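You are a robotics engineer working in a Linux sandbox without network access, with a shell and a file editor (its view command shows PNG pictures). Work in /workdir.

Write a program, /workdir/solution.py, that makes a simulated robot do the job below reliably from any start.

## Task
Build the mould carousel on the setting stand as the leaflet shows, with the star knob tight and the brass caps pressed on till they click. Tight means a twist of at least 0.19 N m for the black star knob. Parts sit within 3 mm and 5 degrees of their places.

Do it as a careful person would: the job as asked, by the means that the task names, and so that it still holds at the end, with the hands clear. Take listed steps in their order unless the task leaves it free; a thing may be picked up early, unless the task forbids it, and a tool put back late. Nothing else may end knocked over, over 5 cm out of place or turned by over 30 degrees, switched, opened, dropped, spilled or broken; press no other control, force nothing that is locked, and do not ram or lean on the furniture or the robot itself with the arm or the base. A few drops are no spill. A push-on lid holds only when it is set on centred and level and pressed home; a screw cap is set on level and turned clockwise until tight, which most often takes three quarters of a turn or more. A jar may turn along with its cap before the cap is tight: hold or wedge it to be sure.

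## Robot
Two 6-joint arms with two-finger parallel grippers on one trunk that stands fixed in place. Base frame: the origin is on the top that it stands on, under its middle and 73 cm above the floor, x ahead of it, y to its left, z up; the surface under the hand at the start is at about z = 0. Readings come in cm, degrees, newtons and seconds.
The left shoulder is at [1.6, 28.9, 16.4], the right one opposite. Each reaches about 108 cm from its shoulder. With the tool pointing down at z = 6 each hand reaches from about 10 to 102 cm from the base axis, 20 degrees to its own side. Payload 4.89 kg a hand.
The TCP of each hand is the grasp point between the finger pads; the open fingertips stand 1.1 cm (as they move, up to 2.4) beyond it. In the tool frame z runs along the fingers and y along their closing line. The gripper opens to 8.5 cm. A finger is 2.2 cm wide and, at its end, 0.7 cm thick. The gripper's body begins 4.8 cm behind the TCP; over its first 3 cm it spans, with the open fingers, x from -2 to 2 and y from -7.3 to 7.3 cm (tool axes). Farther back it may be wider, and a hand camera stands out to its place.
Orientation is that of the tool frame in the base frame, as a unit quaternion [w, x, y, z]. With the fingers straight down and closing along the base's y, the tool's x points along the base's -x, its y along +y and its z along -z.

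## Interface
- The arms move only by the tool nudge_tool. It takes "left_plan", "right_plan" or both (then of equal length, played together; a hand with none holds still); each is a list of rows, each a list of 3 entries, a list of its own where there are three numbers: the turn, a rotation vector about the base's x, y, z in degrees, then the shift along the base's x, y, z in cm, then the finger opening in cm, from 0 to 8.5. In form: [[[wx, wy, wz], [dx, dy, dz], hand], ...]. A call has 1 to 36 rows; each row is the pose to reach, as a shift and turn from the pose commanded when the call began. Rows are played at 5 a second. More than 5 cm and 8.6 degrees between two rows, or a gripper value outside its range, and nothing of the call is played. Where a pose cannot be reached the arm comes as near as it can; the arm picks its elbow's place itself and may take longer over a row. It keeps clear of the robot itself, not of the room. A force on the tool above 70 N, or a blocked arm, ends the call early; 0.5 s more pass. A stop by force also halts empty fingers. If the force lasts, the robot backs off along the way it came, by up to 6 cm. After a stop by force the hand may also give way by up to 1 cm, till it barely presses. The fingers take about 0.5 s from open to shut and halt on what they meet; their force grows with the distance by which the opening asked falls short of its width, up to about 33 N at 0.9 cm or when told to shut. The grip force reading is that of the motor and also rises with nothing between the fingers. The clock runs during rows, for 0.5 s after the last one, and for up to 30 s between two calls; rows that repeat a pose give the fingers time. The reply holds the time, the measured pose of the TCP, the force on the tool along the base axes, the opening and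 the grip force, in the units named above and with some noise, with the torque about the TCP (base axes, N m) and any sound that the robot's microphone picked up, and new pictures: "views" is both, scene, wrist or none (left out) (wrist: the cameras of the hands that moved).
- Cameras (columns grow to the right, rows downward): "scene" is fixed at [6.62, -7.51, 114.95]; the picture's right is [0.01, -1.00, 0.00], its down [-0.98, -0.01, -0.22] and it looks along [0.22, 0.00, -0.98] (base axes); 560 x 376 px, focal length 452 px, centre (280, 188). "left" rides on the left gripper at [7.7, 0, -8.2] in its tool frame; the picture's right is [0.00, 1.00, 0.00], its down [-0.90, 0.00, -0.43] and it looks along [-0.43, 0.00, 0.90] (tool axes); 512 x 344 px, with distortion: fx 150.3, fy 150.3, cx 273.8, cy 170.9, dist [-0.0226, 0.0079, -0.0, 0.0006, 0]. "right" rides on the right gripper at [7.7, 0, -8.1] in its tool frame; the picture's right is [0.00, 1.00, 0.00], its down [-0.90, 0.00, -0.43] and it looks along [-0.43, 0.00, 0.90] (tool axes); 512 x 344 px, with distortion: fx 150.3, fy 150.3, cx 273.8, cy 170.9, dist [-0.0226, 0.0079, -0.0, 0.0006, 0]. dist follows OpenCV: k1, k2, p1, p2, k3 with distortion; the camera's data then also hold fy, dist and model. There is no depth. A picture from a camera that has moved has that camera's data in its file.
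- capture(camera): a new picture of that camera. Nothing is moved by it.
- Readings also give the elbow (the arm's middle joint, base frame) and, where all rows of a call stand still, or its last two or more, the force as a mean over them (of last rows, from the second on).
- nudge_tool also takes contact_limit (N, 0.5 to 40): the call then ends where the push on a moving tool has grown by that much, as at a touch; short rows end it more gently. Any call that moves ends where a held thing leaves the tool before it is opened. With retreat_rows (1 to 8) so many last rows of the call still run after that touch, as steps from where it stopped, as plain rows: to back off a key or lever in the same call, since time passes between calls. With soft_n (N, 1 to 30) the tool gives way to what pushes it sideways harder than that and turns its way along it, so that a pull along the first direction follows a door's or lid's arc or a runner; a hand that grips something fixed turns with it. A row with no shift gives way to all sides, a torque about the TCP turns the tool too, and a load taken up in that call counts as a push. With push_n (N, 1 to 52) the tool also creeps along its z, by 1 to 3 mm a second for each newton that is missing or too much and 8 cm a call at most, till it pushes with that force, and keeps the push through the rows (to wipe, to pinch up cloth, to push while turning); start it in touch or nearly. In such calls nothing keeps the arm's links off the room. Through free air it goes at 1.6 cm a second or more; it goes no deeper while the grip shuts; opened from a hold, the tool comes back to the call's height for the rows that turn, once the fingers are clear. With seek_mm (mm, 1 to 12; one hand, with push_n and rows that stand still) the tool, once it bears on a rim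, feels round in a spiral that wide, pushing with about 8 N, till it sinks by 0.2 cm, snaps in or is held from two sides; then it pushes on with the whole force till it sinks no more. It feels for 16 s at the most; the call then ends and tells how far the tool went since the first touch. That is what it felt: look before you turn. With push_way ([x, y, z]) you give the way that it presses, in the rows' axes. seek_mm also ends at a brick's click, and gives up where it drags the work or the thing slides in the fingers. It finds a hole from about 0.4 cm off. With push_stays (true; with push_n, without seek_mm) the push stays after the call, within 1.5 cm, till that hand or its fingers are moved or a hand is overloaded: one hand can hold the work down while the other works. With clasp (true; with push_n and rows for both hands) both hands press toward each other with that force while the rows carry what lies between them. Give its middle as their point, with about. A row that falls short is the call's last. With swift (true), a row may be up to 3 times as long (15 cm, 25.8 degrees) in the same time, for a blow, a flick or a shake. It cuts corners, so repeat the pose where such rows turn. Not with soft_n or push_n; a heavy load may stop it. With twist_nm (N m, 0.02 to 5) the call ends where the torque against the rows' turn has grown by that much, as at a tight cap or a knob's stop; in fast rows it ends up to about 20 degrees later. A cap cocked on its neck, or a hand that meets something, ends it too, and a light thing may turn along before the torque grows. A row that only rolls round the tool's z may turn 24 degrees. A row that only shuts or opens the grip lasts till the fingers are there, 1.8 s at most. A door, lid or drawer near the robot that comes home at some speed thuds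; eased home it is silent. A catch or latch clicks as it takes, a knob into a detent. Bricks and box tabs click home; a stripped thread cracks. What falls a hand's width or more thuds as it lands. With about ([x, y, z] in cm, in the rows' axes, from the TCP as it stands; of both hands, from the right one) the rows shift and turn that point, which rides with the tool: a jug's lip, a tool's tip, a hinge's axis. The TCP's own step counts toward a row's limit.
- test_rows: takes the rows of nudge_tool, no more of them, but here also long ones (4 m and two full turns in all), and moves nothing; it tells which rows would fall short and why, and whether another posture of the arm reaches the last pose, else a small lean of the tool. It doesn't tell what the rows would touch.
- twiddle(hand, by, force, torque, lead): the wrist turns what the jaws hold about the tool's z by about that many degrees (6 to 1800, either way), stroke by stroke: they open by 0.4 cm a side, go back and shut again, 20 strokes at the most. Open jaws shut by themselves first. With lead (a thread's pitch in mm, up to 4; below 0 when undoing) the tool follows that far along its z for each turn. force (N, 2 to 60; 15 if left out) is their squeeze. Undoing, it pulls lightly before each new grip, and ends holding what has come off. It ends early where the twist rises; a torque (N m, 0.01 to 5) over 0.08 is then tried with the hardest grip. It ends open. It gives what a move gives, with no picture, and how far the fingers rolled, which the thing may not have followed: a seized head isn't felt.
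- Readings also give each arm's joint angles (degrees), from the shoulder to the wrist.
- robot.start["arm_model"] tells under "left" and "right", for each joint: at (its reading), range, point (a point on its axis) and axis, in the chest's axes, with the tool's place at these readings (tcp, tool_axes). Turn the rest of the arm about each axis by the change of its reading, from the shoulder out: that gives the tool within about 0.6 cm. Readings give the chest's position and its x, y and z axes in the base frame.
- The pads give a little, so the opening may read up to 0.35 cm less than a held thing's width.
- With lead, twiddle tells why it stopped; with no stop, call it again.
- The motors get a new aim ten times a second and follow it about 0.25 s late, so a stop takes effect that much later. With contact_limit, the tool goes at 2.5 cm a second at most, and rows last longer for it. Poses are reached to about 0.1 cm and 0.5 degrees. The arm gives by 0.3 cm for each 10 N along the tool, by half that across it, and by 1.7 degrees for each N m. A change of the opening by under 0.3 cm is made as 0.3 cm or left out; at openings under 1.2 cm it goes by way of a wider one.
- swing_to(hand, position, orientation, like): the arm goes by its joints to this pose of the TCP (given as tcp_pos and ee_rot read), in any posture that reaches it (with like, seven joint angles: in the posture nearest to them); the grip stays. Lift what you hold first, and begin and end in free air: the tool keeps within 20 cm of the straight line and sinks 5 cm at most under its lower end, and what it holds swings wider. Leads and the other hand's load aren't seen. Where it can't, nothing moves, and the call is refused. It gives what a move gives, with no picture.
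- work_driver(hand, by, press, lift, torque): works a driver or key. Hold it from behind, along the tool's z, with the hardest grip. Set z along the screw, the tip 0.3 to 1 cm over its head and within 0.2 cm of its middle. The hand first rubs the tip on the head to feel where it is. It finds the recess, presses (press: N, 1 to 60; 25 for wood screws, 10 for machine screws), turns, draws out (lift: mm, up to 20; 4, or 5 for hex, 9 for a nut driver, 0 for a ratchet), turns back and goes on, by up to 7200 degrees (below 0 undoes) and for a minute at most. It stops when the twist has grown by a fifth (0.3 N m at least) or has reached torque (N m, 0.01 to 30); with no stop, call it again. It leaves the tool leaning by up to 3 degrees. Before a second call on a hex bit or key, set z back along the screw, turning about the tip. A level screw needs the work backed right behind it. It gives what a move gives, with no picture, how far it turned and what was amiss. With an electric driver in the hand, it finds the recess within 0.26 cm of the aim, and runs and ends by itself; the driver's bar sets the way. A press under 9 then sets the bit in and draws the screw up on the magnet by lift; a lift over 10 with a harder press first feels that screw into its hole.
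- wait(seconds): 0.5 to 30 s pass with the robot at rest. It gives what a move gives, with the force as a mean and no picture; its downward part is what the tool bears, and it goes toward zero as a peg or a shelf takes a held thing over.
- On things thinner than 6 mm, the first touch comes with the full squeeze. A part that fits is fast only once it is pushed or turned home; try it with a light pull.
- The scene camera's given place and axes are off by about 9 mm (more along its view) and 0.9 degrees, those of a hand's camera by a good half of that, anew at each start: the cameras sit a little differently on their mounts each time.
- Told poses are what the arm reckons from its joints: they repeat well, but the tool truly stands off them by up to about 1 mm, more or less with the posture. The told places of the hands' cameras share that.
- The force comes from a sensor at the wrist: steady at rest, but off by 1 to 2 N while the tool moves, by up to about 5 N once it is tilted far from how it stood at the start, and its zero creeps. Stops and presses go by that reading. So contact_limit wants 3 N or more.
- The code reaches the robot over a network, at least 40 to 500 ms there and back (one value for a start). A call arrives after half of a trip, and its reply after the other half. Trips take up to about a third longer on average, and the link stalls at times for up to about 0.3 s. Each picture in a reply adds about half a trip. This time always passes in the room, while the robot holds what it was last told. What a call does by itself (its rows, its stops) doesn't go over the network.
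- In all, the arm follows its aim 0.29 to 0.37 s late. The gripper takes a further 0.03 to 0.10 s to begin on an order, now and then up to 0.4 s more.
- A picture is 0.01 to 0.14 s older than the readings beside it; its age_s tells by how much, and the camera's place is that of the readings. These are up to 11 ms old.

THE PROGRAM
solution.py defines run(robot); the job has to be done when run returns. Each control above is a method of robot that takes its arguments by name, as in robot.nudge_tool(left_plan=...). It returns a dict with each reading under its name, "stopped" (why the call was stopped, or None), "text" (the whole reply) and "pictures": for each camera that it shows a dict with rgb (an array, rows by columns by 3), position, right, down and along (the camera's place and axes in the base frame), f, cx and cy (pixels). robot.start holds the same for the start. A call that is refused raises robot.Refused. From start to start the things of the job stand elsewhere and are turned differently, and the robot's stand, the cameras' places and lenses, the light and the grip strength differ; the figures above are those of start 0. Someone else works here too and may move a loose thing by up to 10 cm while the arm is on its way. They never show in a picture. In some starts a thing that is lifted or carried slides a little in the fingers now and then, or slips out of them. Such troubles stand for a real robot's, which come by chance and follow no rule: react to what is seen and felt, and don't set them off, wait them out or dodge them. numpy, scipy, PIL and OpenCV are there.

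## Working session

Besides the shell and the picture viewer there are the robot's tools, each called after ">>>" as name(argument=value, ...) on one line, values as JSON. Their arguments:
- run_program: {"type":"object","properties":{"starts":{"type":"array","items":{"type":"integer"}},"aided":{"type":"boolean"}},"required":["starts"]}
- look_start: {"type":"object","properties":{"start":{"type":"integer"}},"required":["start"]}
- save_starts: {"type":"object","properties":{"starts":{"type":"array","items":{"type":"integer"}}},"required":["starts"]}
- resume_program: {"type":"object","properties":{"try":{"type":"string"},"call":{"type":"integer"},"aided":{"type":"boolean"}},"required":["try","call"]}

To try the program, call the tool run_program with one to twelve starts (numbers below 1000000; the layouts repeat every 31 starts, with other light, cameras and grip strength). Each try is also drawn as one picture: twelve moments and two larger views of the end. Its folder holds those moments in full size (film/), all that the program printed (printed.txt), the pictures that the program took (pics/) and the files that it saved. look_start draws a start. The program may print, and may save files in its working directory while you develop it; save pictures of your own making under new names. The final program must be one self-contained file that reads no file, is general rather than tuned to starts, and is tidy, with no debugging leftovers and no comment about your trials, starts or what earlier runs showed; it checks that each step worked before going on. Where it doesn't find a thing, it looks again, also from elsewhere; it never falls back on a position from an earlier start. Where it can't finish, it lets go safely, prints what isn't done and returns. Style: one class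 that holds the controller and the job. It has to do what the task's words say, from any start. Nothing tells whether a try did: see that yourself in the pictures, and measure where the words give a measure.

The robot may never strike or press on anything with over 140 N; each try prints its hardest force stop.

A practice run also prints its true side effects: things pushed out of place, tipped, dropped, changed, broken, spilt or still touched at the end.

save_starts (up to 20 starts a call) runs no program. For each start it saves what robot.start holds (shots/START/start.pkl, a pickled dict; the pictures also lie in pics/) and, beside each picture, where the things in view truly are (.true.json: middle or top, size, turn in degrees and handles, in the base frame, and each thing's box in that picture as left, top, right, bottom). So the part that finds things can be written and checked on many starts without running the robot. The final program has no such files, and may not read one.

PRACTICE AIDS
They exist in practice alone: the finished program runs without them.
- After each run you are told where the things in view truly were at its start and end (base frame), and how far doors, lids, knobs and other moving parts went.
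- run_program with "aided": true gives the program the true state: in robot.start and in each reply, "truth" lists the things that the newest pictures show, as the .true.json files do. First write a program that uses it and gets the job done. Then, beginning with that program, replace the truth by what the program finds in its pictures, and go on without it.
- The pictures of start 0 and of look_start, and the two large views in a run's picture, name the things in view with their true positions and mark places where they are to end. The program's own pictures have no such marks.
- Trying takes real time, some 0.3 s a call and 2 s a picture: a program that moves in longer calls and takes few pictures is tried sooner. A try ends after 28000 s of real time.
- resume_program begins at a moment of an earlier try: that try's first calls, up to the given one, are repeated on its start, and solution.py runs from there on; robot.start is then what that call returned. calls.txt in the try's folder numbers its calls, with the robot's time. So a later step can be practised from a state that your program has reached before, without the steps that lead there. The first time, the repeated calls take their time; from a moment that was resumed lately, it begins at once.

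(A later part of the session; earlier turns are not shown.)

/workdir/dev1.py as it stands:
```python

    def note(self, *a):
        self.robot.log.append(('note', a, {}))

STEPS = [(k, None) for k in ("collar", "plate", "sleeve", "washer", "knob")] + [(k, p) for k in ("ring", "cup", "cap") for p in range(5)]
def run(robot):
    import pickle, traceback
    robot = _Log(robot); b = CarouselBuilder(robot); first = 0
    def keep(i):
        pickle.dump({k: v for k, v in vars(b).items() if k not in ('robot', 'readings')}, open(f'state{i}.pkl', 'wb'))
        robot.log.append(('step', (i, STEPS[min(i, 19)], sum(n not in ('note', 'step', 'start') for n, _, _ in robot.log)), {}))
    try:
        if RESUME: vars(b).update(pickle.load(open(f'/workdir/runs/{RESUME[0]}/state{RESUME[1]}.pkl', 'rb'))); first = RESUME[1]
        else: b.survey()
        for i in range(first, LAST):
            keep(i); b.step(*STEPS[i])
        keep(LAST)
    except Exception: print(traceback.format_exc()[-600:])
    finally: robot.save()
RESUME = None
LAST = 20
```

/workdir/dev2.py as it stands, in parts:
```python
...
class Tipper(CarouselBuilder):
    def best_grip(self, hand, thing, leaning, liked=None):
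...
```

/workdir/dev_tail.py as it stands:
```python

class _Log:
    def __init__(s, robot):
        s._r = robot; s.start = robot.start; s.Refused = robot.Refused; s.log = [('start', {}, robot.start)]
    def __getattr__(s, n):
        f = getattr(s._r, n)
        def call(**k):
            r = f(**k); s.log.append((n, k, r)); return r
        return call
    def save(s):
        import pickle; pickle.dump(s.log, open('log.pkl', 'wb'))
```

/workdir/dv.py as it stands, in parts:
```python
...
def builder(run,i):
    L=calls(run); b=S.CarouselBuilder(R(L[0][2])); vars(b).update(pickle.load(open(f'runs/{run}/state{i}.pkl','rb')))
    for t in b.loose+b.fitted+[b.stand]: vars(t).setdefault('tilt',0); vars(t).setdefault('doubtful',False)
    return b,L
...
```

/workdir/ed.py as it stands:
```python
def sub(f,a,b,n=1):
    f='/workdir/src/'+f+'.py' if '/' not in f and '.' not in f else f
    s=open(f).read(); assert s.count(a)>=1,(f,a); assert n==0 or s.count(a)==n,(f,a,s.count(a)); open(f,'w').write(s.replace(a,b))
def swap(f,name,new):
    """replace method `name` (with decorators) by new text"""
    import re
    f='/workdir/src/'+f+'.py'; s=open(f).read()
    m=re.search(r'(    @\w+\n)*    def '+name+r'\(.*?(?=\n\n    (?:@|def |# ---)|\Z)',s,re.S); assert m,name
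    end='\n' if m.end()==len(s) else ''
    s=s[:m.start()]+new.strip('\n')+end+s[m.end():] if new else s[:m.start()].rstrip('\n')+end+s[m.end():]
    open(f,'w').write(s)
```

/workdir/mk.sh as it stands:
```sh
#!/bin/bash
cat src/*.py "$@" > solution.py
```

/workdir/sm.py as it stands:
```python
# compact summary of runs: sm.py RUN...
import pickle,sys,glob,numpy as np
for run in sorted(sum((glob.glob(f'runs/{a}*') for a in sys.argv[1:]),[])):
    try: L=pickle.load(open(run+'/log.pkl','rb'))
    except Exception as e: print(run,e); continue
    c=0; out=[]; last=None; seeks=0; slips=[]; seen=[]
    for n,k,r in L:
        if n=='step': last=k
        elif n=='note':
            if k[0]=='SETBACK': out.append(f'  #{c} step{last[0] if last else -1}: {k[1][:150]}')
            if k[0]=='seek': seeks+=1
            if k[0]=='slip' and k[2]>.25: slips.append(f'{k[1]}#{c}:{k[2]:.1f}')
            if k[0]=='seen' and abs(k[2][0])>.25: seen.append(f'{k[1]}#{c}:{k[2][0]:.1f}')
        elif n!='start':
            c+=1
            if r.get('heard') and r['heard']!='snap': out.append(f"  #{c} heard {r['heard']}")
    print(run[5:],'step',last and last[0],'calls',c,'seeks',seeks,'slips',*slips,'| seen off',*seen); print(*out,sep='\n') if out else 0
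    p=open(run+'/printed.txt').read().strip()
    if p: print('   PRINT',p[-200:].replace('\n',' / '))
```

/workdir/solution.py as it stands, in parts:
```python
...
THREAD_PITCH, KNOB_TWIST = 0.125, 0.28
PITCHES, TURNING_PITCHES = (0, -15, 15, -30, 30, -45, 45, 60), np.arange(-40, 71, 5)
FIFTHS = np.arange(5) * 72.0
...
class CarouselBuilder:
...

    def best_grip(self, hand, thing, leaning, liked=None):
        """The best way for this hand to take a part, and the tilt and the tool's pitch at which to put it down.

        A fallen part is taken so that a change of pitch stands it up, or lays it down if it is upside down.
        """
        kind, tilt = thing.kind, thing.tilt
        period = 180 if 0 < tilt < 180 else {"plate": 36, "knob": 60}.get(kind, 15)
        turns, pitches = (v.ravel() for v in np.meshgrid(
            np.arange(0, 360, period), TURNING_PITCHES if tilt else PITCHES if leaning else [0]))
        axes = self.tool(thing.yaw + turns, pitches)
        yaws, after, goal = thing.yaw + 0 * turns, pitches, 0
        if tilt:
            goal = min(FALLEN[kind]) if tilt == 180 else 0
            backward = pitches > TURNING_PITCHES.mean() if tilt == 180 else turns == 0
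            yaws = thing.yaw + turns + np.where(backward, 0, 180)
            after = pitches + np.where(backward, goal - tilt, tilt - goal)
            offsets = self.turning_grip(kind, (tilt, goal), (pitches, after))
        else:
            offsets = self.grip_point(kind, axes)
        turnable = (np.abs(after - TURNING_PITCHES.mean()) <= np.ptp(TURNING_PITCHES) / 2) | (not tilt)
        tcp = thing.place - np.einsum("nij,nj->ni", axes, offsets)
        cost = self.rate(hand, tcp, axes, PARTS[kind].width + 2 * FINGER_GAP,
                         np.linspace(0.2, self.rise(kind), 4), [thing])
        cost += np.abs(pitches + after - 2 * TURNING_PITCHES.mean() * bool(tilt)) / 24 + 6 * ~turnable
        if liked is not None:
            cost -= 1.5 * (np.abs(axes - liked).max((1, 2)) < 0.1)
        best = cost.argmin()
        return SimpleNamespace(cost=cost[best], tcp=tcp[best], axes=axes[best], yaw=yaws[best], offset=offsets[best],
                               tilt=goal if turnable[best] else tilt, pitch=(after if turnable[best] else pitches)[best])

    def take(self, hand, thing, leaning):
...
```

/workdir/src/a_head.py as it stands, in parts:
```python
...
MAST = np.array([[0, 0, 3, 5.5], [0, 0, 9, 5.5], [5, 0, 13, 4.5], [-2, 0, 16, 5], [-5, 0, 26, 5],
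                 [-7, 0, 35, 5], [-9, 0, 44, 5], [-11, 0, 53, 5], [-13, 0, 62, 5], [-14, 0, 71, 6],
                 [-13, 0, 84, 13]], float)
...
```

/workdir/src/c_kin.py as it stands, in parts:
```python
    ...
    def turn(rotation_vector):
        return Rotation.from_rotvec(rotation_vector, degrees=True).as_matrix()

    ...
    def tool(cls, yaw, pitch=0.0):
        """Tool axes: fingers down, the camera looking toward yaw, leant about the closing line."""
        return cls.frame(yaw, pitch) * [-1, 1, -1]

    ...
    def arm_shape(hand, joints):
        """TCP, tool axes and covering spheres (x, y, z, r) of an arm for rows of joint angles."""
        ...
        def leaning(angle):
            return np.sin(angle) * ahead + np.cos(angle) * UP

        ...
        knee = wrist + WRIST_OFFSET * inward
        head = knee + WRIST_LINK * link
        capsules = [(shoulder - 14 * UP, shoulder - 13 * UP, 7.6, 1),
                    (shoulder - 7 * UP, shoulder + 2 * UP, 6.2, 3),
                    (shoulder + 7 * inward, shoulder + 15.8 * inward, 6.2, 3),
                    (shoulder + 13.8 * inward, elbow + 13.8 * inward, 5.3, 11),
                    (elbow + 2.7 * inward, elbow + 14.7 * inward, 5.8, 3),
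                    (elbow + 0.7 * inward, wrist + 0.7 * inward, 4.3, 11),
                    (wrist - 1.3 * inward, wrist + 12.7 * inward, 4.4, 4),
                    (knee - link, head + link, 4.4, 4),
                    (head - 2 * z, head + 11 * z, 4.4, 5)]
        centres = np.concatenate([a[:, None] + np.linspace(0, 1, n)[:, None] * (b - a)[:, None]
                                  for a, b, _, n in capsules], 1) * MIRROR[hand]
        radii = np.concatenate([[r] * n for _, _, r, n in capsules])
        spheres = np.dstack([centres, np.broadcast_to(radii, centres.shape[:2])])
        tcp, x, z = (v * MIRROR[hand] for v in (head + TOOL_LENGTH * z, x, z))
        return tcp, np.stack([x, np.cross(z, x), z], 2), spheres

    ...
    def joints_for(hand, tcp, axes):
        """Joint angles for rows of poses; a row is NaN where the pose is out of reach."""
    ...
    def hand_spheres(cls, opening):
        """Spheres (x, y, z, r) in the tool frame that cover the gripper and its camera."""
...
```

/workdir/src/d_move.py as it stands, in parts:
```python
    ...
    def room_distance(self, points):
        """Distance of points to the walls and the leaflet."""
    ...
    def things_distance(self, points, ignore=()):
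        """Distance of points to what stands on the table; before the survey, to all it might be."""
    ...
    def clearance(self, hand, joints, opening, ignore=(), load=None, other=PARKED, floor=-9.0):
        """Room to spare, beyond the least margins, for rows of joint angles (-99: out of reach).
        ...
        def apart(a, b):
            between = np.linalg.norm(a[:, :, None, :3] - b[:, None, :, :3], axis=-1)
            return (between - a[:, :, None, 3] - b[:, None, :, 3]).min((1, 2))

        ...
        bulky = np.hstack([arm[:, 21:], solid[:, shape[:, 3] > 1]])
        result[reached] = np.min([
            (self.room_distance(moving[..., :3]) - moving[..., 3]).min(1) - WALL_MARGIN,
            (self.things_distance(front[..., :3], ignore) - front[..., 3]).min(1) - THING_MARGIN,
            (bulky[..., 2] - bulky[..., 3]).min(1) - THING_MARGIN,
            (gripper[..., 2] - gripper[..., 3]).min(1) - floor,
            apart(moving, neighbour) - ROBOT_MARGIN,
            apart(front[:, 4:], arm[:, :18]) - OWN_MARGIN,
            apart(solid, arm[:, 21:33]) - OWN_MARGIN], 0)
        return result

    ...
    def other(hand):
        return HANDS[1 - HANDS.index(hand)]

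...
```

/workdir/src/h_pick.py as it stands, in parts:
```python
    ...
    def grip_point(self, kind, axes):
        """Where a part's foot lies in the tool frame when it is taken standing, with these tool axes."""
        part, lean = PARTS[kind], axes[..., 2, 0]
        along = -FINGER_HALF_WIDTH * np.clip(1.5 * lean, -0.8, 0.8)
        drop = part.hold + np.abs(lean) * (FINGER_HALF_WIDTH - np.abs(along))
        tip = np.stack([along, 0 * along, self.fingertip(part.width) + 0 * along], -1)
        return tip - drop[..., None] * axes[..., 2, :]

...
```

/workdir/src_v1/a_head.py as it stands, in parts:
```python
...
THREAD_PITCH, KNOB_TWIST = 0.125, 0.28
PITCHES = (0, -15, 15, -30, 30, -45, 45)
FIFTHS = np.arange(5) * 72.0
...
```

```bash
cd /workdir && cat t_feas.py | head -60; cat t_r13.py; cat dv.py ds.py fake.py
```

```text
import pickle,json,collections
from kin import *
rooms=pickle.load(open('tmp/rooms.pkl','rb'))
for s in (0,6,20):
    d=pickle.load(open(f'shots/{s}/start.pkl','rb'))
    for h in SIDE:
        q=np.radians(np.delete(d[h+'_joint angles'],2)); tcp,R,_,_=frames(h,q)
        print(s,h,(tcp[0]-d[h+'_tcp_pos']).round(2),np.degrees(ik(h,d[h+'_tcp_pos'],tool(0))-q).round(2))
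L=pickle.load(open('runs/003_start0/log.pkl','rb'))
for n,k,r in L[2:40:6]:
    if 'left_tcp_pos' in r:
        q=np.radians(np.delete(r['left_joint angles'],2)); w=r['left_ee_rot']; R=Rot.from_quat(w[1:]+w[:1]).as_matrix()
        print((frames('left',q)[0][0]-r['left_tcp_pos']).round(2),np.degrees(ik('left',r['left_tcp_pos'],R)-q).round(2))
def grip(w):
    tip=1.1+np.sqrt(5.75**2-(3.7-(8.5-w)/2)**2)-4.4
    P=[(7.7,0,-9,2.8),(4,0,-12,2.5),(0,0,-7.5,3.9)]
    for s in(1,-1):
        for x in(-.7,.7):
            for h in(.4,1.2,2): P.append((x,s*(w/2+.4),tip-h,.45))
        P+=[(0,s*(w/2+.7),tip-3.2,1.3),(0,s*(w/2+1.8),tip-5.1,1.7),(0,s*5.3,-7,2)]
    return np.array(P)
out=collections.Counter()
for s in range(31):
    wall=-(54.5 if s in(8,16) else rooms[s][2])
    T={}
    for cam in ['scene','left','right']:
        for t in json.load(open(f'shots/{s}/pics/000_{cam}.true.json'))['things']: T[(t['name'],tuple(t['centre']))]=t
    T=list(T.values())
    for t in T:
        if 'plate' in t['name']: continue
        res={}
        for h in SIDE:
            o='left' if h=='right' else 'right'
            _,_,op,orad=frames(o,np.radians([0,-15,45,30,90,0]))
            for pitch in (0,15,30,45):
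                best=-9
                for sg in ((1,-1) if pitch else (1,)):
                    yaws=np.arange(-180,180,15); R=np.array([tool(y,sg*pitch) for y in yaws])
                    g=grip(t['size'][0]+1.2)
                    ok=np.full(len(yaws),9.)
                    for dz in (0,8):
                        p=np.array(t['centre'][:2]+[.9+dz])-R[:,:,2]*1.7
                        q=ik(h,p,R); good=((q>LIM[:,0])&(q<LIM[:,1])).all(1)
                        q=np.nan_to_num(q); tcp,RR,pts,rad=frames(h,q)
                        G=tcp[:,None]+np.einsum('nij,kj->nki',RR,g[:,:3])
                        A=np.concatenate([pts,G],1); r=np.concatenate([rad,g[:,3]])
                        c=np.minimum((A[...,1]-wall-r).min(1),(74-A[...,0]-r).min(1))
                        c=np.minimum(c,(np.linalg.norm(A[:,:,None]-op[0],axis=-1)-r[:,None]-orad).min((1,2))-1)
                        own=np.concatenate([pts[:,:12],np.broadcast_to([6,42*SIDE[h],2.],(len(q),1,3))],1); orr=np.r_[rad[:12],7.6]
                        c=np.minimum(c,(np.linalg.norm(A[:,32:,None]-own[:,None],axis=-1)-r[32:,None]-orr).min((1,2))-1)
                        yl=wall+52
                        dl=np.sqrt(np.maximum(0,abs(A[...,1]-yl)-22)**2+np.maximum(0,np.maximum(A[...,2]-26.5,(51-A[...,0])*.866+A[...,2]*.5))**2)-r
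                        c=np.minimum(c,dl.min(1))
                        for u in T:
                            if u is t or 'plate' in u['name']: continue
                            dd=np.hypot(np.maximum(0,np.linalg.norm(A[...,:2]-u['centre'][:2],axis=-1)-u['size'][0]/2),np.maximum(0,A[...,2]-u['size'][2]))-r
                            c=np.minimum(c,dd.min(1)+1)
                        c[~good]=-9; ok=np.minimum(ok,c)
                    best=max(best,ok.max())
                if best>1.2: res[h]=pitch; break
from dv import *
b,L=builder('010_start13',9); b.readings=L[-2][2] if L[-1][0]=='capture' else L[-1][2]
print('walls',b.back_wall,b.side_wall,[ (t.kind,t.place[:2].round()) for t in b.loose if t.place[0]<25])
S.JOINT_RANGE[:]=np.radians([[-168,168],[-92,110],[10,162],[-63,270],[15,165],[-172,172]])
th=NS(kind='ring',place=np.array([3.2,-58.1,0]),yaw=0,votes=3)
def parts(hand,joints,opening,ignore):
    self=b
    tcp, axes, arm = self.arm_shape(hand, joints)
    def placed(spheres, origin, frame):
        centres = origin[:, None] + np.einsum("nij,kj->nki", frame, spheres[:, :3])
        return np.dstack([centres, np.broadcast_to(spheres[:, 3], centres.shape[:2])])
    def apart(a, b):
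        between = np.linalg.norm(a[:, :, None, :3] - b[:, None, :, :3], axis=-1)
        return (between - a[:, :, None, 3] - b[:, None, :, 3]).min((1, 2))
    shape = self.hand_spheres(opening); gripper=placed(shape,tcp,axes)
    ot,oa,oarm=self.arm_shape(self.other(hand), S.PARKED)
    nb=np.hstack([oarm, placed(self.hand_spheres(8.5), ot, oa), S.MAST[None]])
    moving, front = np.hstack([arm[:, 4:], gripper]), np.hstack([arm[:, 32:], gripper])
    bulky=gripper[:,shape[:,3]>1]
    return np.array([(self.room_distance(moving[..., :3]) - moving[..., 3]).min(1),(self.things_distance(front[..., :3], ignore) - front[..., 3]).min(1),(bulky[..., 2] - bulky[..., 3]).min(1),apart(moving, nb),apart(front[:, 4:], arm[:, :18]),apart(gripper, arm[:, 21:33])]).T
yaws,pit,side=(v.ravel() for v in np.meshgrid(np.arange(0,360,5.),np.arange(-45,66,5.),[0,-10,10,-20,20]))
axes=b.tool(yaws,pit)@b.turn(side[:,None]*np.array([1.,0,0])); tcp=th.place-np.einsum('nij,nj->ni',axes,b.grip_point('ring',axes))
for h in S.HANDS:
    J=b.joints_for(h,tcp,axes); c=np.minimum(b.clearance(h,b.joints_for(h,tcp+.2*S.UP,axes),6.8,[th]),b.clearance(h,b.joints_for(h,tcp+4*S.UP,axes),6.8,[th]))
    print(h,np.isfinite(J).all(1).sum(),(c>0).sum())
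    for m in (side==0,side!=0):
      for i in np.argsort(-np.where(m,c,-99))[:7]: print(yaws[i],pit[i],side[i],round(c[i],2),np.degrees(J[i]).round(),parts(h,J[i:i+1],6.8,[th])[0])
for s in range(31):
    T=[(k,p[:2].round()) for k,p,y in truth(s) if k in S.COUNTS and np.linalg.norm(p[:2]-S.SHOULDER[:2])<21]
    if T: print(s,*[f'{k}{tuple(p.astype(int).tolist())}' for k,p in T])
# helpers: builder with state from a run, pictures by call number
from ds import *
import solution as S
from types import SimpleNamespace as NS
np.set_printoptions(precision=2,suppress=True,linewidth=200)
def calls(run): return [x for x in pickle.load(open(f'runs/{run}/log.pkl','rb')) if x[0] not in('note','step')]
def builder(run,i):
    L=calls(run); b=S.CarouselBuilder(R(L[0][2])); vars(b).update(pickle.load(open(f'runs/{run}/state{i}.pkl','rb')))
    for t in b.loose+b.fitted+[b.stand]: vars(t).setdefault('tilt',0); vars(t).setdefault('doubtful',False)
    return b,L
def pic(b,L,i):
    j=i
    while L[j][0]=='capture': j-=1
    b.readings=L[j][2]; (c,d),=L[i][2]['pictures'].items(); return b.prepare(c,d)
def crop(b,p,point,s,size=260,gamma=.7,pts=()):
    c=b.project(p,np.array(point,float)); M=np.array([[2*s/size,0,c[0]-s],[0,2*s/size,c[1]-s]])
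    im=cv2.warpAffine((255*(p.rgb/255.)**gamma).astype(np.uint8),M,(size,size),flags=cv2.INTER_CUBIC|cv2.WARP_INVERSE_MAP)
    for u in pts: cv2.circle(im,tuple(((u-c+s)*size/2/s).astype(int).tolist()),1,(255,0,255))
    return im
import pickle,json,glob,numpy as np,cv2
def truth(s):
    T={}
    for cam in ['scene','left','right']:
        for t in json.load(open(f'/workdir/shots/{s%31}/pics/000_{cam}.true.json'))['things']: T[(t['name'],tuple(t['centre']))]=t
    return [({'mould':'cup'}.get(t['name'].split()[-1],t['name'].split()[-1]),np.array(t['centre']),t['yaw']) for t in T.values()]
class R:
    def __init__(s,st): s.start=st
def load(run,B):
    L=pickle.load(open(f'/workdir/runs/{run}/log.pkl','rb')); b=B(R(L[0][2])); P=[]
    for n,k,r in L:
        for c,d in r.get('pictures',{}).items():
            if c!='scene': P.append(b.prepare(c,d))
    return b,P,L
def sheet(ims,cols,name='tmp/a.png',k=1):
    ims=[cv2.resize(i,None,fx=k,fy=k,interpolation=cv2.INTER_AREA if k<1 else cv2.INTER_CUBIC) for i in ims]; ims+=[ims[0]*0]*(-len(ims)%cols)
    cv2.imwrite(name,np.vstack([np.hstack(ims[i:i+cols]) for i in range(0,len(ims),cols)])[...,::-1])
# kinematic stand-in for checking plans offline
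import pickle,numpy as np,copy
from scipy.spatial.transform import Rotation as Rot
class Fake:
    class Refused(Exception): pass
    def __init__(s,start,B):
        s.start=pickle.load(open(f'shots/{start}/start.pkl','rb')); s.st=dict(s.start); s.B=B; s.n=0
    def nudge_tool(s,views=None,**k):
        for h in('left','right'):
            if h+'_plan' in k:
                rows=k[h+'_plan']; assert len(rows)<=36; s.n+=len(rows)
                q=s.st[h+'_ee_rot']; R0=Rot.from_quat([q[1],q[2],q[3],q[0]]); p0=np.array(s.st[h+'_tcp_pos']); pl,Rl=p0,R0
                for w,d,g in rows:
                    p=p0+d; R=Rot.from_rotvec(w,degrees=True)*R0
                    assert np.linalg.norm(p-pl)<=5 and np.degrees((R*Rl.inv()).magnitude())<=8.6,(p-pl,np.degrees((R*Rl.inv()).magnitude())); pl,Rl=p,R
                j=np.degrees(s.B.joints_for(h,p,R.as_matrix())[0]); assert np.isfinite(j).all()
                q=R.as_quat(); s.st=dict(s.st); s.st.update({h+'_tcp_pos':p.tolist(),h+'_ee_rot':[q[3],q[0],q[1],q[2]],h+'_joint angles':np.insert(j,2,0).tolist()})
        return s.st
    def capture(s,camera): return s.start
```

```bash
cd /workdir && cat > tmp/p.py <<'EOF'
from ed import *
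sub('c_kin','''                    (wrist - 1.3 * inward, wrist + 12.7 * inward, 4.4, 4),
''','''                    (wrist + inward + leaning(lift + elbow_bend), wrist, 6.6, 1),
                    (knee - 1.2 * link, knee, 5.2, 1),
                    (wrist - 1.3 * inward, wrist + 12.7 * inward, 4.4, 4),
''')
sub('d_move','np.hstack([arm[:, 32:], gripper])','np.hstack([arm[:, 28:], gripper])')
sub('d_move','apart(front[:, 4:], arm[:, :18])','apart(front[:, 10:], arm[:, :18])')
sub('d_move','apart(solid, arm[:, 21:33])','apart(solid, arm[:, 21:32])')
sub('sm.py',"""            if k[0]=='seen' and abs(k[2][0])>.25: seen.append(f'{k[1]}#{c}:{k[2][0]:.1f}')
""",'')
sub('sm.py',""",'| seen off',*seen)""",')')
sub('sm.py',"""            if r.get('heard')""","""            if 'leant' in r.get('text','') or 'hardest press' in r.get('text','') and not pressed: out.append(f"  #{c} LEANT"); pressed=True
            if r.get('heard')""")
sub('sm.py',"seen=[]","pressed=False")
EOF
python3 tmp/p.py 2>&1 || PYTHONPATH=. python3 tmp/p.py; ./mk.sh dev1.py dev_tail.py; cat > t_r13b.py <<'EOF'
from dv import *
b,L=builder('010_start13',9); b.readings=L[-2][2] if L[-1][0]=='capture' else L[-1][2]
print('walls',b.back_wall,b.side_wall)
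th=NS(kind='ring',place=np.array([3.2,-58.1,0]),yaw=0,votes=3,tilt=0)
for t in b.loose+[th]:
    print(t.kind,t.place[:2],[(round(g.cost,1),g.pitch) for h in S.HANDS for l in (False,True) for g in [b.best_grip(h,t,l)]])
EOF
python3 t_r13b.py
```

```text
walls 69.25 -69.0
cap [37.33  0.96] [(np.float64(0.4), np.int64(0)), (np.float64(0.4), np.int64(0)), (np.float64(0.0), np.int64(0)), (np.float64(0.0), np.int64(0))]
cap [23.37 -4.38] [(np.float64(0.3), np.int64(0)), (np.float64(0.3), np.int64(0)), (np.float64(0.5), np.int64(0)), (np.float64(0.5), np.int64(0))]
cap [ 37.81 -32.56] [(np.float64(0.1), np.int64(0)), (np.float64(0.1), np.int64(0)), (np.float64(0.0), np.int64(0)), (np.float64(0.0), np.int64(0))]
cup [ 26.12 -45.96] [(np.float64(inf), np.int64(0)), (np.float64(1.4), np.int64(-15)), (np.float64(inf), np.int64(0)), (np.float64(1.3), np.int64(15))]
cap [ 43.18 -43.71] [(np.float64(inf), np.int64(0)), (np.float64(1.3), np.int64(-15)), (np.float64(0.0), np.int64(0)), (np.float64(0.0), np.int64(0))]
cup [ 28.24 -61.31] [(np.float64(inf), np.int64(0)), (np.float64(inf), np.int64(0)), (np.float64(0.0), np.int64(0)), (np.float64(0.0), np.int64(0))]
cup [ 52.18 -56.74] [(np.float64(inf), np.int64(0)), (np.float64(inf), np.int64(0)), (np.float64(inf), np.int64(0)), (np.float64(1.3), np.int64(-15))]
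cup [34.33 -1.99] [(np.float64(0.2), np.int64(0)), (np.float64(0.2), np.int64(0)), (np.float64(0.0), np.int64(0)), (np.float64(0.0), np.int64(0))]
cap [37.98 11.96] [(np.float64(0.0), np.int64(0)), (np.float64(0.0), np.int64(0)), (np.float64(0.0), np.int64(0)), (np.float64(0.0), np.int64(0))]
ring [  3.2 -58.1] [(np.float64(inf), np.int64(0)), (np.float64(inf), np.int64(0)), (np.float64(inf), np.int64(0)), (np.float64(inf), np.int64(0))]
```

```bash
cd /workdir && cat > t_r13.py <<'EOF'
from dv import *
b,L=builder('010_start13',9); b.readings=L[-2][2] if L[-1][0]=='capture' else L[-1][2]
print('walls',b.back_wall,b.side_wall)
th=NS(kind='ring',place=np.array([3.2,-58.1,0]),yaw=0,votes=3,tilt=0)
def parts(hand,joints,opening,ignore):
    self=b
    tcp, axes, arm = self.arm_shape(hand, joints)
    def placed(spheres, origin, frame):
        centres = origin[:, None] + np.einsum("nij,kj->nki", frame, spheres[:, :3])
        return np.dstack([centres, np.broadcast_to(spheres[:, 3], centres.shape[:2])])
    def apart(a, b):
        between = np.linalg.norm(a[:, :, None, :3] - b[:, None, :, :3], axis=-1)
        return (between - a[:, :, None, 3] - b[:, None, :, 3]).min((1, 2))
    shape = self.hand_spheres(opening); gripper=placed(shape,tcp,axes)
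    ot,oa,oarm=self.arm_shape(self.other(hand), S.PARKED)
    nb=np.hstack([oarm, placed(self.hand_spheres(8.5), ot, oa), S.MAST[None]])
    moving, front = np.hstack([arm[:, 4:], gripper]), np.hstack([arm[:, 28:], gripper])
    bulky=np.hstack([arm[:,21:],gripper[:,shape[:,3]>1]])
    w=(self.room_distance(moving[..., :3]) - moving[..., 3]); t=(self.things_distance(front[..., :3], ignore) - front[..., 3])
    return np.array([w.min(1),w.argmin(1)+4,t.min(1),t.argmin(1)+28,(bulky[..., 2] - bulky[..., 3]).min(1),(bulky[..., 2] - bulky[..., 3]).argmin(1)+21,apart(moving, nb),apart(front[:, 10:], arm[:, :18]),apart(gripper, arm[:, 21:32])]).T
yaws,pit,side=(v.ravel() for v in np.meshgrid(np.arange(0,360,5.),np.arange(-65,71,5.),[0,-10,10,-20,20]))
axes=b.tool(yaws,pit)@b.turn(side[:,None]*np.array([1.,0,0])); tcp=th.place-np.einsum('nij,nj->ni',axes,b.grip_point('ring',axes))
for h in S.HANDS:
    J=b.joints_for(h,tcp,axes); c=np.minimum(b.clearance(h,b.joints_for(h,tcp+.2*S.UP,axes),6.8,[th]),b.clearance(h,b.joints_for(h,tcp+4*S.UP,axes),6.8,[th]))
    print(h,np.isfinite(J).all(1).sum(),(c>0).sum())
    for m in (side==0,side!=0):
      for i in np.argsort(-np.where(m,c,-99))[:6]: print(yaws[i],pit[i],side[i],round(c[i],2),np.degrees(J[i]).round(),parts(h,J[i:i+1],6.8,[th])[0])
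EOF
python3 t_r13.py
```

```text
walls 69.25 -69.0
left 1838 0
35.0 55.0 0 -3.41 [ 72.  79.  29. 131.  38. 118.] [ 7.2  71.   -0.27 65.    2.64 52.   -0.97 28.75 18.82]
215.0 -55.0 0 -3.41 [ 72.  79.  29. 131.  38. -62.] [ 7.2  47.   -0.27 53.   -2.24 59.   -0.97 28.75 16.62]
40.0 55.0 0 -3.72 [ 72.  77.  35. 140.  41. 126.] [ 7.38 71.   -0.08 28.    2.64 52.   -1.24 28.87 18.65]
220.0 -55.0 0 -3.72 [ 72.  77.  35. 140.  41. -54.] [ 7.38 47.   -0.08 28.   -2.24 59.   -1.24 28.87 16.25]
30.0 55.0 0 -3.83 [ 72.  82.  21. 119.  37. 110.] [ 6.78 79.   -0.5  65.    2.64 47.   -1.4  28.63 18.95]
210.0 -55.0 0 -3.83 [ 72.  82.  21. 119.  37. -70.] [ 6.78 58.   -0.5  53.   -2.24 59.   -1.4  28.63 16.98]
60.0 55.0 -20 -3.12 [ 72.  80.  30. 135.  37. 134.] [ 7.36 71.   -0.33 28.    1.35 52.   -0.58 28.8  18.95]
45.0 55.0 -10 -3.13 [ 72.  81.  26. 126.  37. 122.] [ 7.15 71.   -0.32 68.    2.04 52.   -0.7  28.7  18.92]
225.0 -55.0 10 -3.13 [ 72.  81.  26. 126.  37. -58.] [ 7.15 47.   -0.32 50.   -2.34 59.   -0.7  28.7  16.7 ]
240.0 -55.0 20 -3.24 [ 72.  80.  30. 135.  37. -46.] [ 7.36 47.   -0.33 28.   -2.64 59.   -0.7  28.8  16.59]
65.0 55.0 -20 -3.43 [ 72.  78.  36. 145.  39. 142.] [ 7.6  71.   -1.11 28.    1.35 52.   -0.86 28.93 18.77]
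45.0 60.0 -10 -3.46 [ 71.  81.  28. 133.  33. 124.] [ 7.23 71.   -0.6  28.    1.74 52.   -1.08 28.78 19.21]
right 3323 10
190.0 60.0 0 -0.24 [-166.   10.  145.   95.   87.    2.] [ 2.13 63.   -0.15 51.    2.27 52.   35.44  2.92 11.99]
190.0 55.0 0 -0.26 [-166.    4.  147.   97.   87.    2.] [ 2.23 63.   -0.15 51.    2.64 52.   35.46  1.72 12.01]
195.0 55.0 0 -0.26 [-162.    5.  146.   96.   88.    2.] [ 0.64 42.   -0.14 47.    2.64 47.   35.65  2.7  11.82]
195.0 50.0 0 -0.27 [-162.    0.  148.   98.   88.    2.] [ 1.04 42.   -0.16 47.    2.99 47.   35.78  1.48 11.83]
190.0 65.0 0 -0.27 [-166.   15.  143.   93.   87.    2.] [ 2.04 63.   -0.16 47.    1.86 47.   35.84  4.13 11.97]
190.0 70.0 0 -0.3 [-166.   20.  141.   90.   87.    1.] [ 1.94 42.   -0.17 47.    1.38 58.   36.62  4.89 11.95]
50.0 -30.0 20 0.31 [-163.  -17.  155.  103.   88.  152.] [ 1.31 85.    0.36 71.    2.12 48.   35.52  4.47 13.33]
45.0 -30.0 20 0.25 [-166.  -19.  156.  102.   87.  153.] [ 2.26 85.    0.32 71.    2.12 48.   34.45  3.97 13.47]
45.0 -35.0 20 0.24 [-164.  -12.  153.  102.   88.  157.] [ 1.98 85.    0.31 71.    1.73 59.   35.83  5.07 13.39]
45.0 -40.0 20 0.23 [-162.   -6.  151.  101.   88.  160.] [ 1.73 85.    0.26 71.    0.67 59.   36.11  5.09 13.32]
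40.0 -40.0 20 0.19 [-166.   -8.  152.  100.   87.  161.] [ 2.76 85.    0.21 72.    0.67 59.   35.85  4.86 13.47]
50.0 -35.0 20 0.11 [-161.  -11.  152.  102.   89.  155.] [ 1.01 85.    0.29 71.    1.73 59.   36.06  5.32 13.24]
```

```bash
cd /workdir && sed -i "s/^def parts/b.loose.append(th); b.map_clutter()\ndef parts/" t_r13.py && python3 t_r13.py | sed -n 15,22p; python3 sm.py 010_start13; cat >> t_r13.py <<'EOF'
g=b.best_grip('right',th,True); print(g)
EOF
python3 t_r13.py | tail -3
```

```text
right 3323 74
190.0 60.0 0 1.23 [-166.   10.  145.   95.   87.    2.] [ 2.13 63.    4.7  32.    2.27 52.   35.44  2.92 11.99]
190.0 65.0 0 1.14 [-166.   15.  143.   93.   87.    2.] [ 2.04 63.    4.7  32.    1.86 47.   35.84  4.13 11.97]
190.0 70.0 0 1.04 [-166.   20.  141.   90.   87.    1.] [ 1.94 42.    4.7  32.    1.38 58.   36.62  4.89 11.95]
190.0 55.0 0 0.48 [-166.    4.  147.   97.   87.    2.] [ 2.23 63.    4.7  32.    2.64 52.   35.46  1.72 12.01]
195.0 50.0 0 0.14 [-162.    0.  148.   98.   88.    2.] [ 1.04 42.    4.7  32.    2.99 47.   35.78  1.48 11.83]
195.0 55.0 0 -0.26 [-162.    5.  146.   96.   88.    2.] [ 0.64 42.    4.7  32.    2.64 47.   35.65  2.7  11.82]
30.0 -35.0 10 2.17 [-163.  -16.  155.  102.   88.  169.] [ 3.07 81.    4.7  32.    2.15 59.   35.53  4.68 13.41]
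010_start13 step 9 calls 369 seeks 4 slips
  #60 step1: the cup did not come up with the hand
  #341 step9: no loose ring is to be seen
  #369 step9: no room to take the ring
  #369 step9: no room to take the ring
  #369 step9: no room to take the ring
  #369 step9: no room to take the ring
  #369 step9: no room to take the ring
   PRINT 302, in step /     self.fetch(kind, pin) /     ~~~~~~~~~~^^^^^^^^^^^ /   File "solution.py", line 1125, in fetch /     raise Setback(f"no room to take the {kind}") / <run_path>.Setback: no room to take the ring
namespace(cost=np.float64(inf), tcp=array([  3.2 , -58.1 ,   2.22]), axes=array([[-1.,  0., -0.],
       [-0.,  1., -0.],
       [-0.,  0., -1.]]), yaw=np.int64(0), offset=array([0.  , 0.  , 2.22]), tilt=0, pitch=np.int64(0))
```

```bash
cd /workdir && cat > tmp/p.py <<'EOF'
from ed import *
sub('h_pick','def best_grip(self, hand, thing, leaning, liked=None):','def best_grip(self, hand, thing, leaning, liked=None, finely=False):')
sub('h_pick','''{"plate": 36, "knob": 60}.get(kind, 15)
        turns, pitches = (v.ravel() for v in np.meshgrid(
            np.arange(0, 360, period), TURNING_PITCHES if tilt else PITCHES if leaning else [0]))''','''{"plate": 36, "knob": 60}.get(kind, 5 if finely else 15)
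        turns, pitches = (v.ravel() for v in np.meshgrid(
            np.arange(0, 360, period), TURNING_PITCHES if tilt or finely else PITCHES if leaning else [0]))''')
sub('h_pick','''        best = cost.argmin()
''','''        best = cost.argmin()
        if np.isinf(cost[best]) and leaning and not finely:
            return self.best_grip(hand, thing, leaning, liked, True)
''')
sub('a_head','(0, -15, 15, -30, 30, -45, 45, 60)','(0, -15, 15, -30, 30, -45, 45)')
EOF
PYTHONPATH=. python3 tmp/p.py; ./mk.sh dev1.py dev_tail.py; time python3 t_r13.py | tail -3; sed -i 's/^RESUME = None/RESUME = ("011_start17",0)/' solution.py; tail -25 runs/011_start17/calls.txt | head -30; python3 lg.py 011_start17 n
```

```text
namespace(cost=np.float64(5.010421903127495), tcp=array([  1.87, -58.34,   2.14]), axes=array([[ 0.49,  0.17,  0.85],
       [ 0.09, -0.98,  0.15],
       [ 0.87,  0.  , -0.5 ]]), yaw=np.int64(0), offset=array([-1.17, -0.  ,  2.24]), tilt=0, pitch=np.int64(60))
113 351.8 s capture
114 358.9 s nudge_tool
115 361.9 s nudge_tool
116 362.4 s capture
117 364.7 s nudge_tool
118 366.2 s nudge_tool
119 367.8 s nudge_tool
120 369.2 s nudge_tool
121 372.7 s nudge_tool
122 374.3 s nudge_tool
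123 374.8 s capture
124 376.8 s nudge_tool
125 381.8 s nudge_tool
126 385.0 s nudge_tool
127 386.7 s nudge_tool
128 388.5 s nudge_tool
129 392.1 s nudge_tool
130 392.6 s capture
131 397.4 s nudge_tool
132 397.8 s capture
133 402.6 s nudge_tool
134 403.0 s capture
135 409.9 s nudge_tool
136 412.2 s nudge_tool
137 412.7 s capture
  n TIP cup 95.5 0.21 right [46.23 -7.57  0.  ]
  n held 4.03 [ 1.74 -0.    4.5 ] 60.5
  n put [16.97  0.29  2.29] 40.21
  n examined cup [17.14  0.    2.29] 41.04 95.5 3 [1.13 2.25 1.15]
  n TIP cup 95.5 0.23 right [ 19.66 -35.93   0.  ]
  n held 4.12 [-3.14 -0.    3.04] -30.5
  n put [ 19.99 -35.79   2.29] 59.94
  n examined cup [ 19.31 -35.34   2.29] 58.4 95.5 3 [1.29 2.2  1.28]
  n TIP cup 180 inf left [ 19.31 -35.34   2.29]
  n SETBACK no room to take the cup
  n TIP cap 90 0.02 left [ 48.14 -45.75   0.  ]
  n held 2.56 [ 0.58 -0.    2.99] 60
  n put [ 44.11 -36.01   1.3 ] 159.91
  n examined cap [ 44.07 -36.14   1.3 ] 157.15 90 3 [1.31 1.84 1.32]
  n TIP cap 90 0.08 right [13.41 -9.81  0.  ]
  n held 2.6 [-1.35  0.    2.44] -30
  n put [14.   -8.74  1.3 ] -39.79
  n examined cap [13.95 -8.9   1.3 ] -37.64 90 3 [1.29 1.8  1.41]
  n TIP cap 180 inf left [13.95 -8.9   1.3 ]
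  n SETBACK no room to take the cap
  n TIP sleeve 90 0.04 left [44.42 10.28  0.  ]
  n held 3.13 [0.92 0.   3.67] 60
  n put [41.06 15.16  1.6 ] -80.06
  n examined sleeve [40.92 15.27  1.6 ] -80.91 90 3 [1.28 1.78]
  n TIP knob 90 0.97 left [45.86  1.31  0.  ]
  n SETBACK the knob is not where it was seen
real	0m6.735s
user	0m4.852s
sys	0m2.075s
```

>>> resume_program(try="011_start17", call=137)

```text
start 17: the program ran to its end; ended at 1132 s after 279 calls; force stops 0; side effects: none; picture: runs/013_start17/film.png
truly, at the start (base frame, cm): bronze thrust collar middle [45.0, 31.5, 0.5], turned -154.0 degrees; carousel plate middle [28.9, 26.3, 3.5], turned 97.0 degrees; red spacer sleeve middle [44.4, 10.4, 1.5], turned 43.0 degrees; clamp washer middle [59.7, 38.4, 0.4], turned -94.0 degrees; blue seat ring middle [34.1, -28.6, 0.5], turned -107.0 degrees; nylon cup mould middle [43.3, -24.7, 2.3], turned -11.0 degrees; blue seat ring middle [23.7, -21.2, 0.5], turned 115.0 degrees; nylon cup mould middle [54.1, -26.6, 2.3], turned -177.0 degrees; blue seat ring middle [25.9, -8.5, 0.5], turned -115.0 degrees; nylon cup mould middle [19.7, -35.8, 2.3], turned 141.0 degrees; blue seat ring middle [33.1, -18.9, 0.5], turned 47.0 degrees; nylon cup mould middle [46.2, -7.5, 2.3], turned 0.0 degrees; blue seat ring middle [52.7, -33.2, 0.5], turned 93.0 degrees; nylon cup mould middle [37.9, -44.8, 2.3], turned 93.0 degrees; brass mould cap middle [64.8, -25.6, 0.7], turned 171.0 degrees; brass mould cap middle [43.0, -17.3, 0.7], turned -25.0 degrees
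truly, at the end (base frame, cm): carousel plate middle [35.7, -1.0, 8.5], turned 54.0 degrees; red spacer sleeve middle [41.1, 18.2, 1.5], turned 126.0 degrees; clamp washer middle [59.7, 38.4, 0.4], turned -94.0 degrees; blue seat ring middle [23.1, -11.8, 0.5], turned 156.0 degrees; nylon cup mould middle [20.5, -33.5, 2.1], turned -34.0 degrees; nylon cup mould middle [18.9, 1.6, 2.1], turned -64.0 degrees; nylon cup mould middle [37.9, -44.8, 2.3], turned 93.0 degrees; brass mould cap middle [64.8, -25.6, 0.7], turned 171.0 degrees; brass mould cap middle [14.0, 9.2, 0.7], turned -149.0 degrees; brass mould cap middle [14.6, -9.1, 1.3], turned 50.0 degrees; black star knob middle [20.1, 12.2, 1.6], turned -70.0 degrees; leaflet middle [61.2, 2.1, 13.3], turned -87.0 degrees; green cup lid middle [36.7, 42.0, 0.7], turned 90.0 degrees; black cup lid middle [27.2, 41.5, 0.7], turned 90.0 degrees; blue cup lid middle [44.7, 47.5, 0.7], turned 90.0 degrees; red cup lid middle [35.2, 50.3, 0.7], turned 90.0 degrees
Traceback (most recent call last):
  File "solution.py", line 1462, in run
    keep(i); b.step(*STEPS[i])
             ~~~~~~^^^^^^^^^^^
  File "solution.py", line 1446, in step
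    raise setback
  File "solution.py", line 1440, in step
    self.fetch(kind, pin)
    ~~~~~~~~~~^^^^^^^^^^^
  File "solution.py", line 1263, in fetch
    raise Setback(f"the {kind} could not be taken from above")
<run_path>.Setback: the sleeve could not be taken from above
```

```bash
cd /workdir && python3 sm.py 013; python3 lg.py 013_start17 n | head -60
```

```text
013_start17 step 2 calls 279 seeks 1 slips
  #1 LEANT
  #156 step2: the fingers met something on the way to the sleeve
  #160 step2: the fingers met something on the way to the sleeve
  #166 step2: the fingers met something on the way to the sleeve
  #170 step2: the fingers met something on the way to the sleeve
  #176 step2: the fingers met something on the way to the sleeve
  #184 step2: the fingers met something on the way to the sleeve
  #279 step2: the sleeve could not be taken from above
   PRINT nd, pin) /     ~~~~~~~~~~^^^^^^^^^^^ /   File "solution.py", line 1263, in fetch /     raise Setback(f"the {kind} could not be taken from above") / <run_path>.Setback: the sleeve could not be taken from above
  s 0 ('collar', None) 0
  n slip collar 0.09 [-0.04 -0.    2.44] -0.0
  n down [ 0.   -0.01  6.08]
  n seek [-0.04  0.01  1.94]
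  n seen collar left
  s 1 ('plate', None) 22
  n slip plate -0.0 [0.07 0.   4.21] 0.03
  n down [-0.03 -0.02 -0.02]
  n seen plate left
  s 2 ('sleeve', None) 73
  n examined sleeve [50.05 32.99  1.6 ] 1.89 90 3 [1.28 1.82]
  n examined sleeve [50.19 31.68  1.6 ] 39.83 90 3 [1.28 1.72]
  n examined sleeve [50.   33.37  1.6 ] 0.11 90 3 [1.31 1.86]
  n examined sleeve [48.07 30.72  1.6 ] 61.16 90 3 [1.25 1.72]
  n SETBACK the fingers met something on the way to the sleeve
  n SETBACK the fingers met something on the way to the sleeve
  n SETBACK the fingers met something on the way to the sleeve
  n SETBACK the fingers met something on the way to the sleeve
  n SETBACK the fingers met something on the way to the sleeve
  n SETBACK the fingers met something on the way to the sleeve
  n examined sleeve [49.96 33.21  1.6 ] 0.15 90 3 [1.3  1.84]
  n examined sleeve [47.71 31.    1.6 ] 59.45 90 3 [1.24 1.75]
  n examined sleeve [49.93 33.23  1.6 ] 0.82 90 3 [1.29 1.82]
  n examined sleeve [49.79 33.25  1.6 ] -120.39 90 3 [1.26 1.7 ]
  n SETBACK the sleeve could not be taken from above
```

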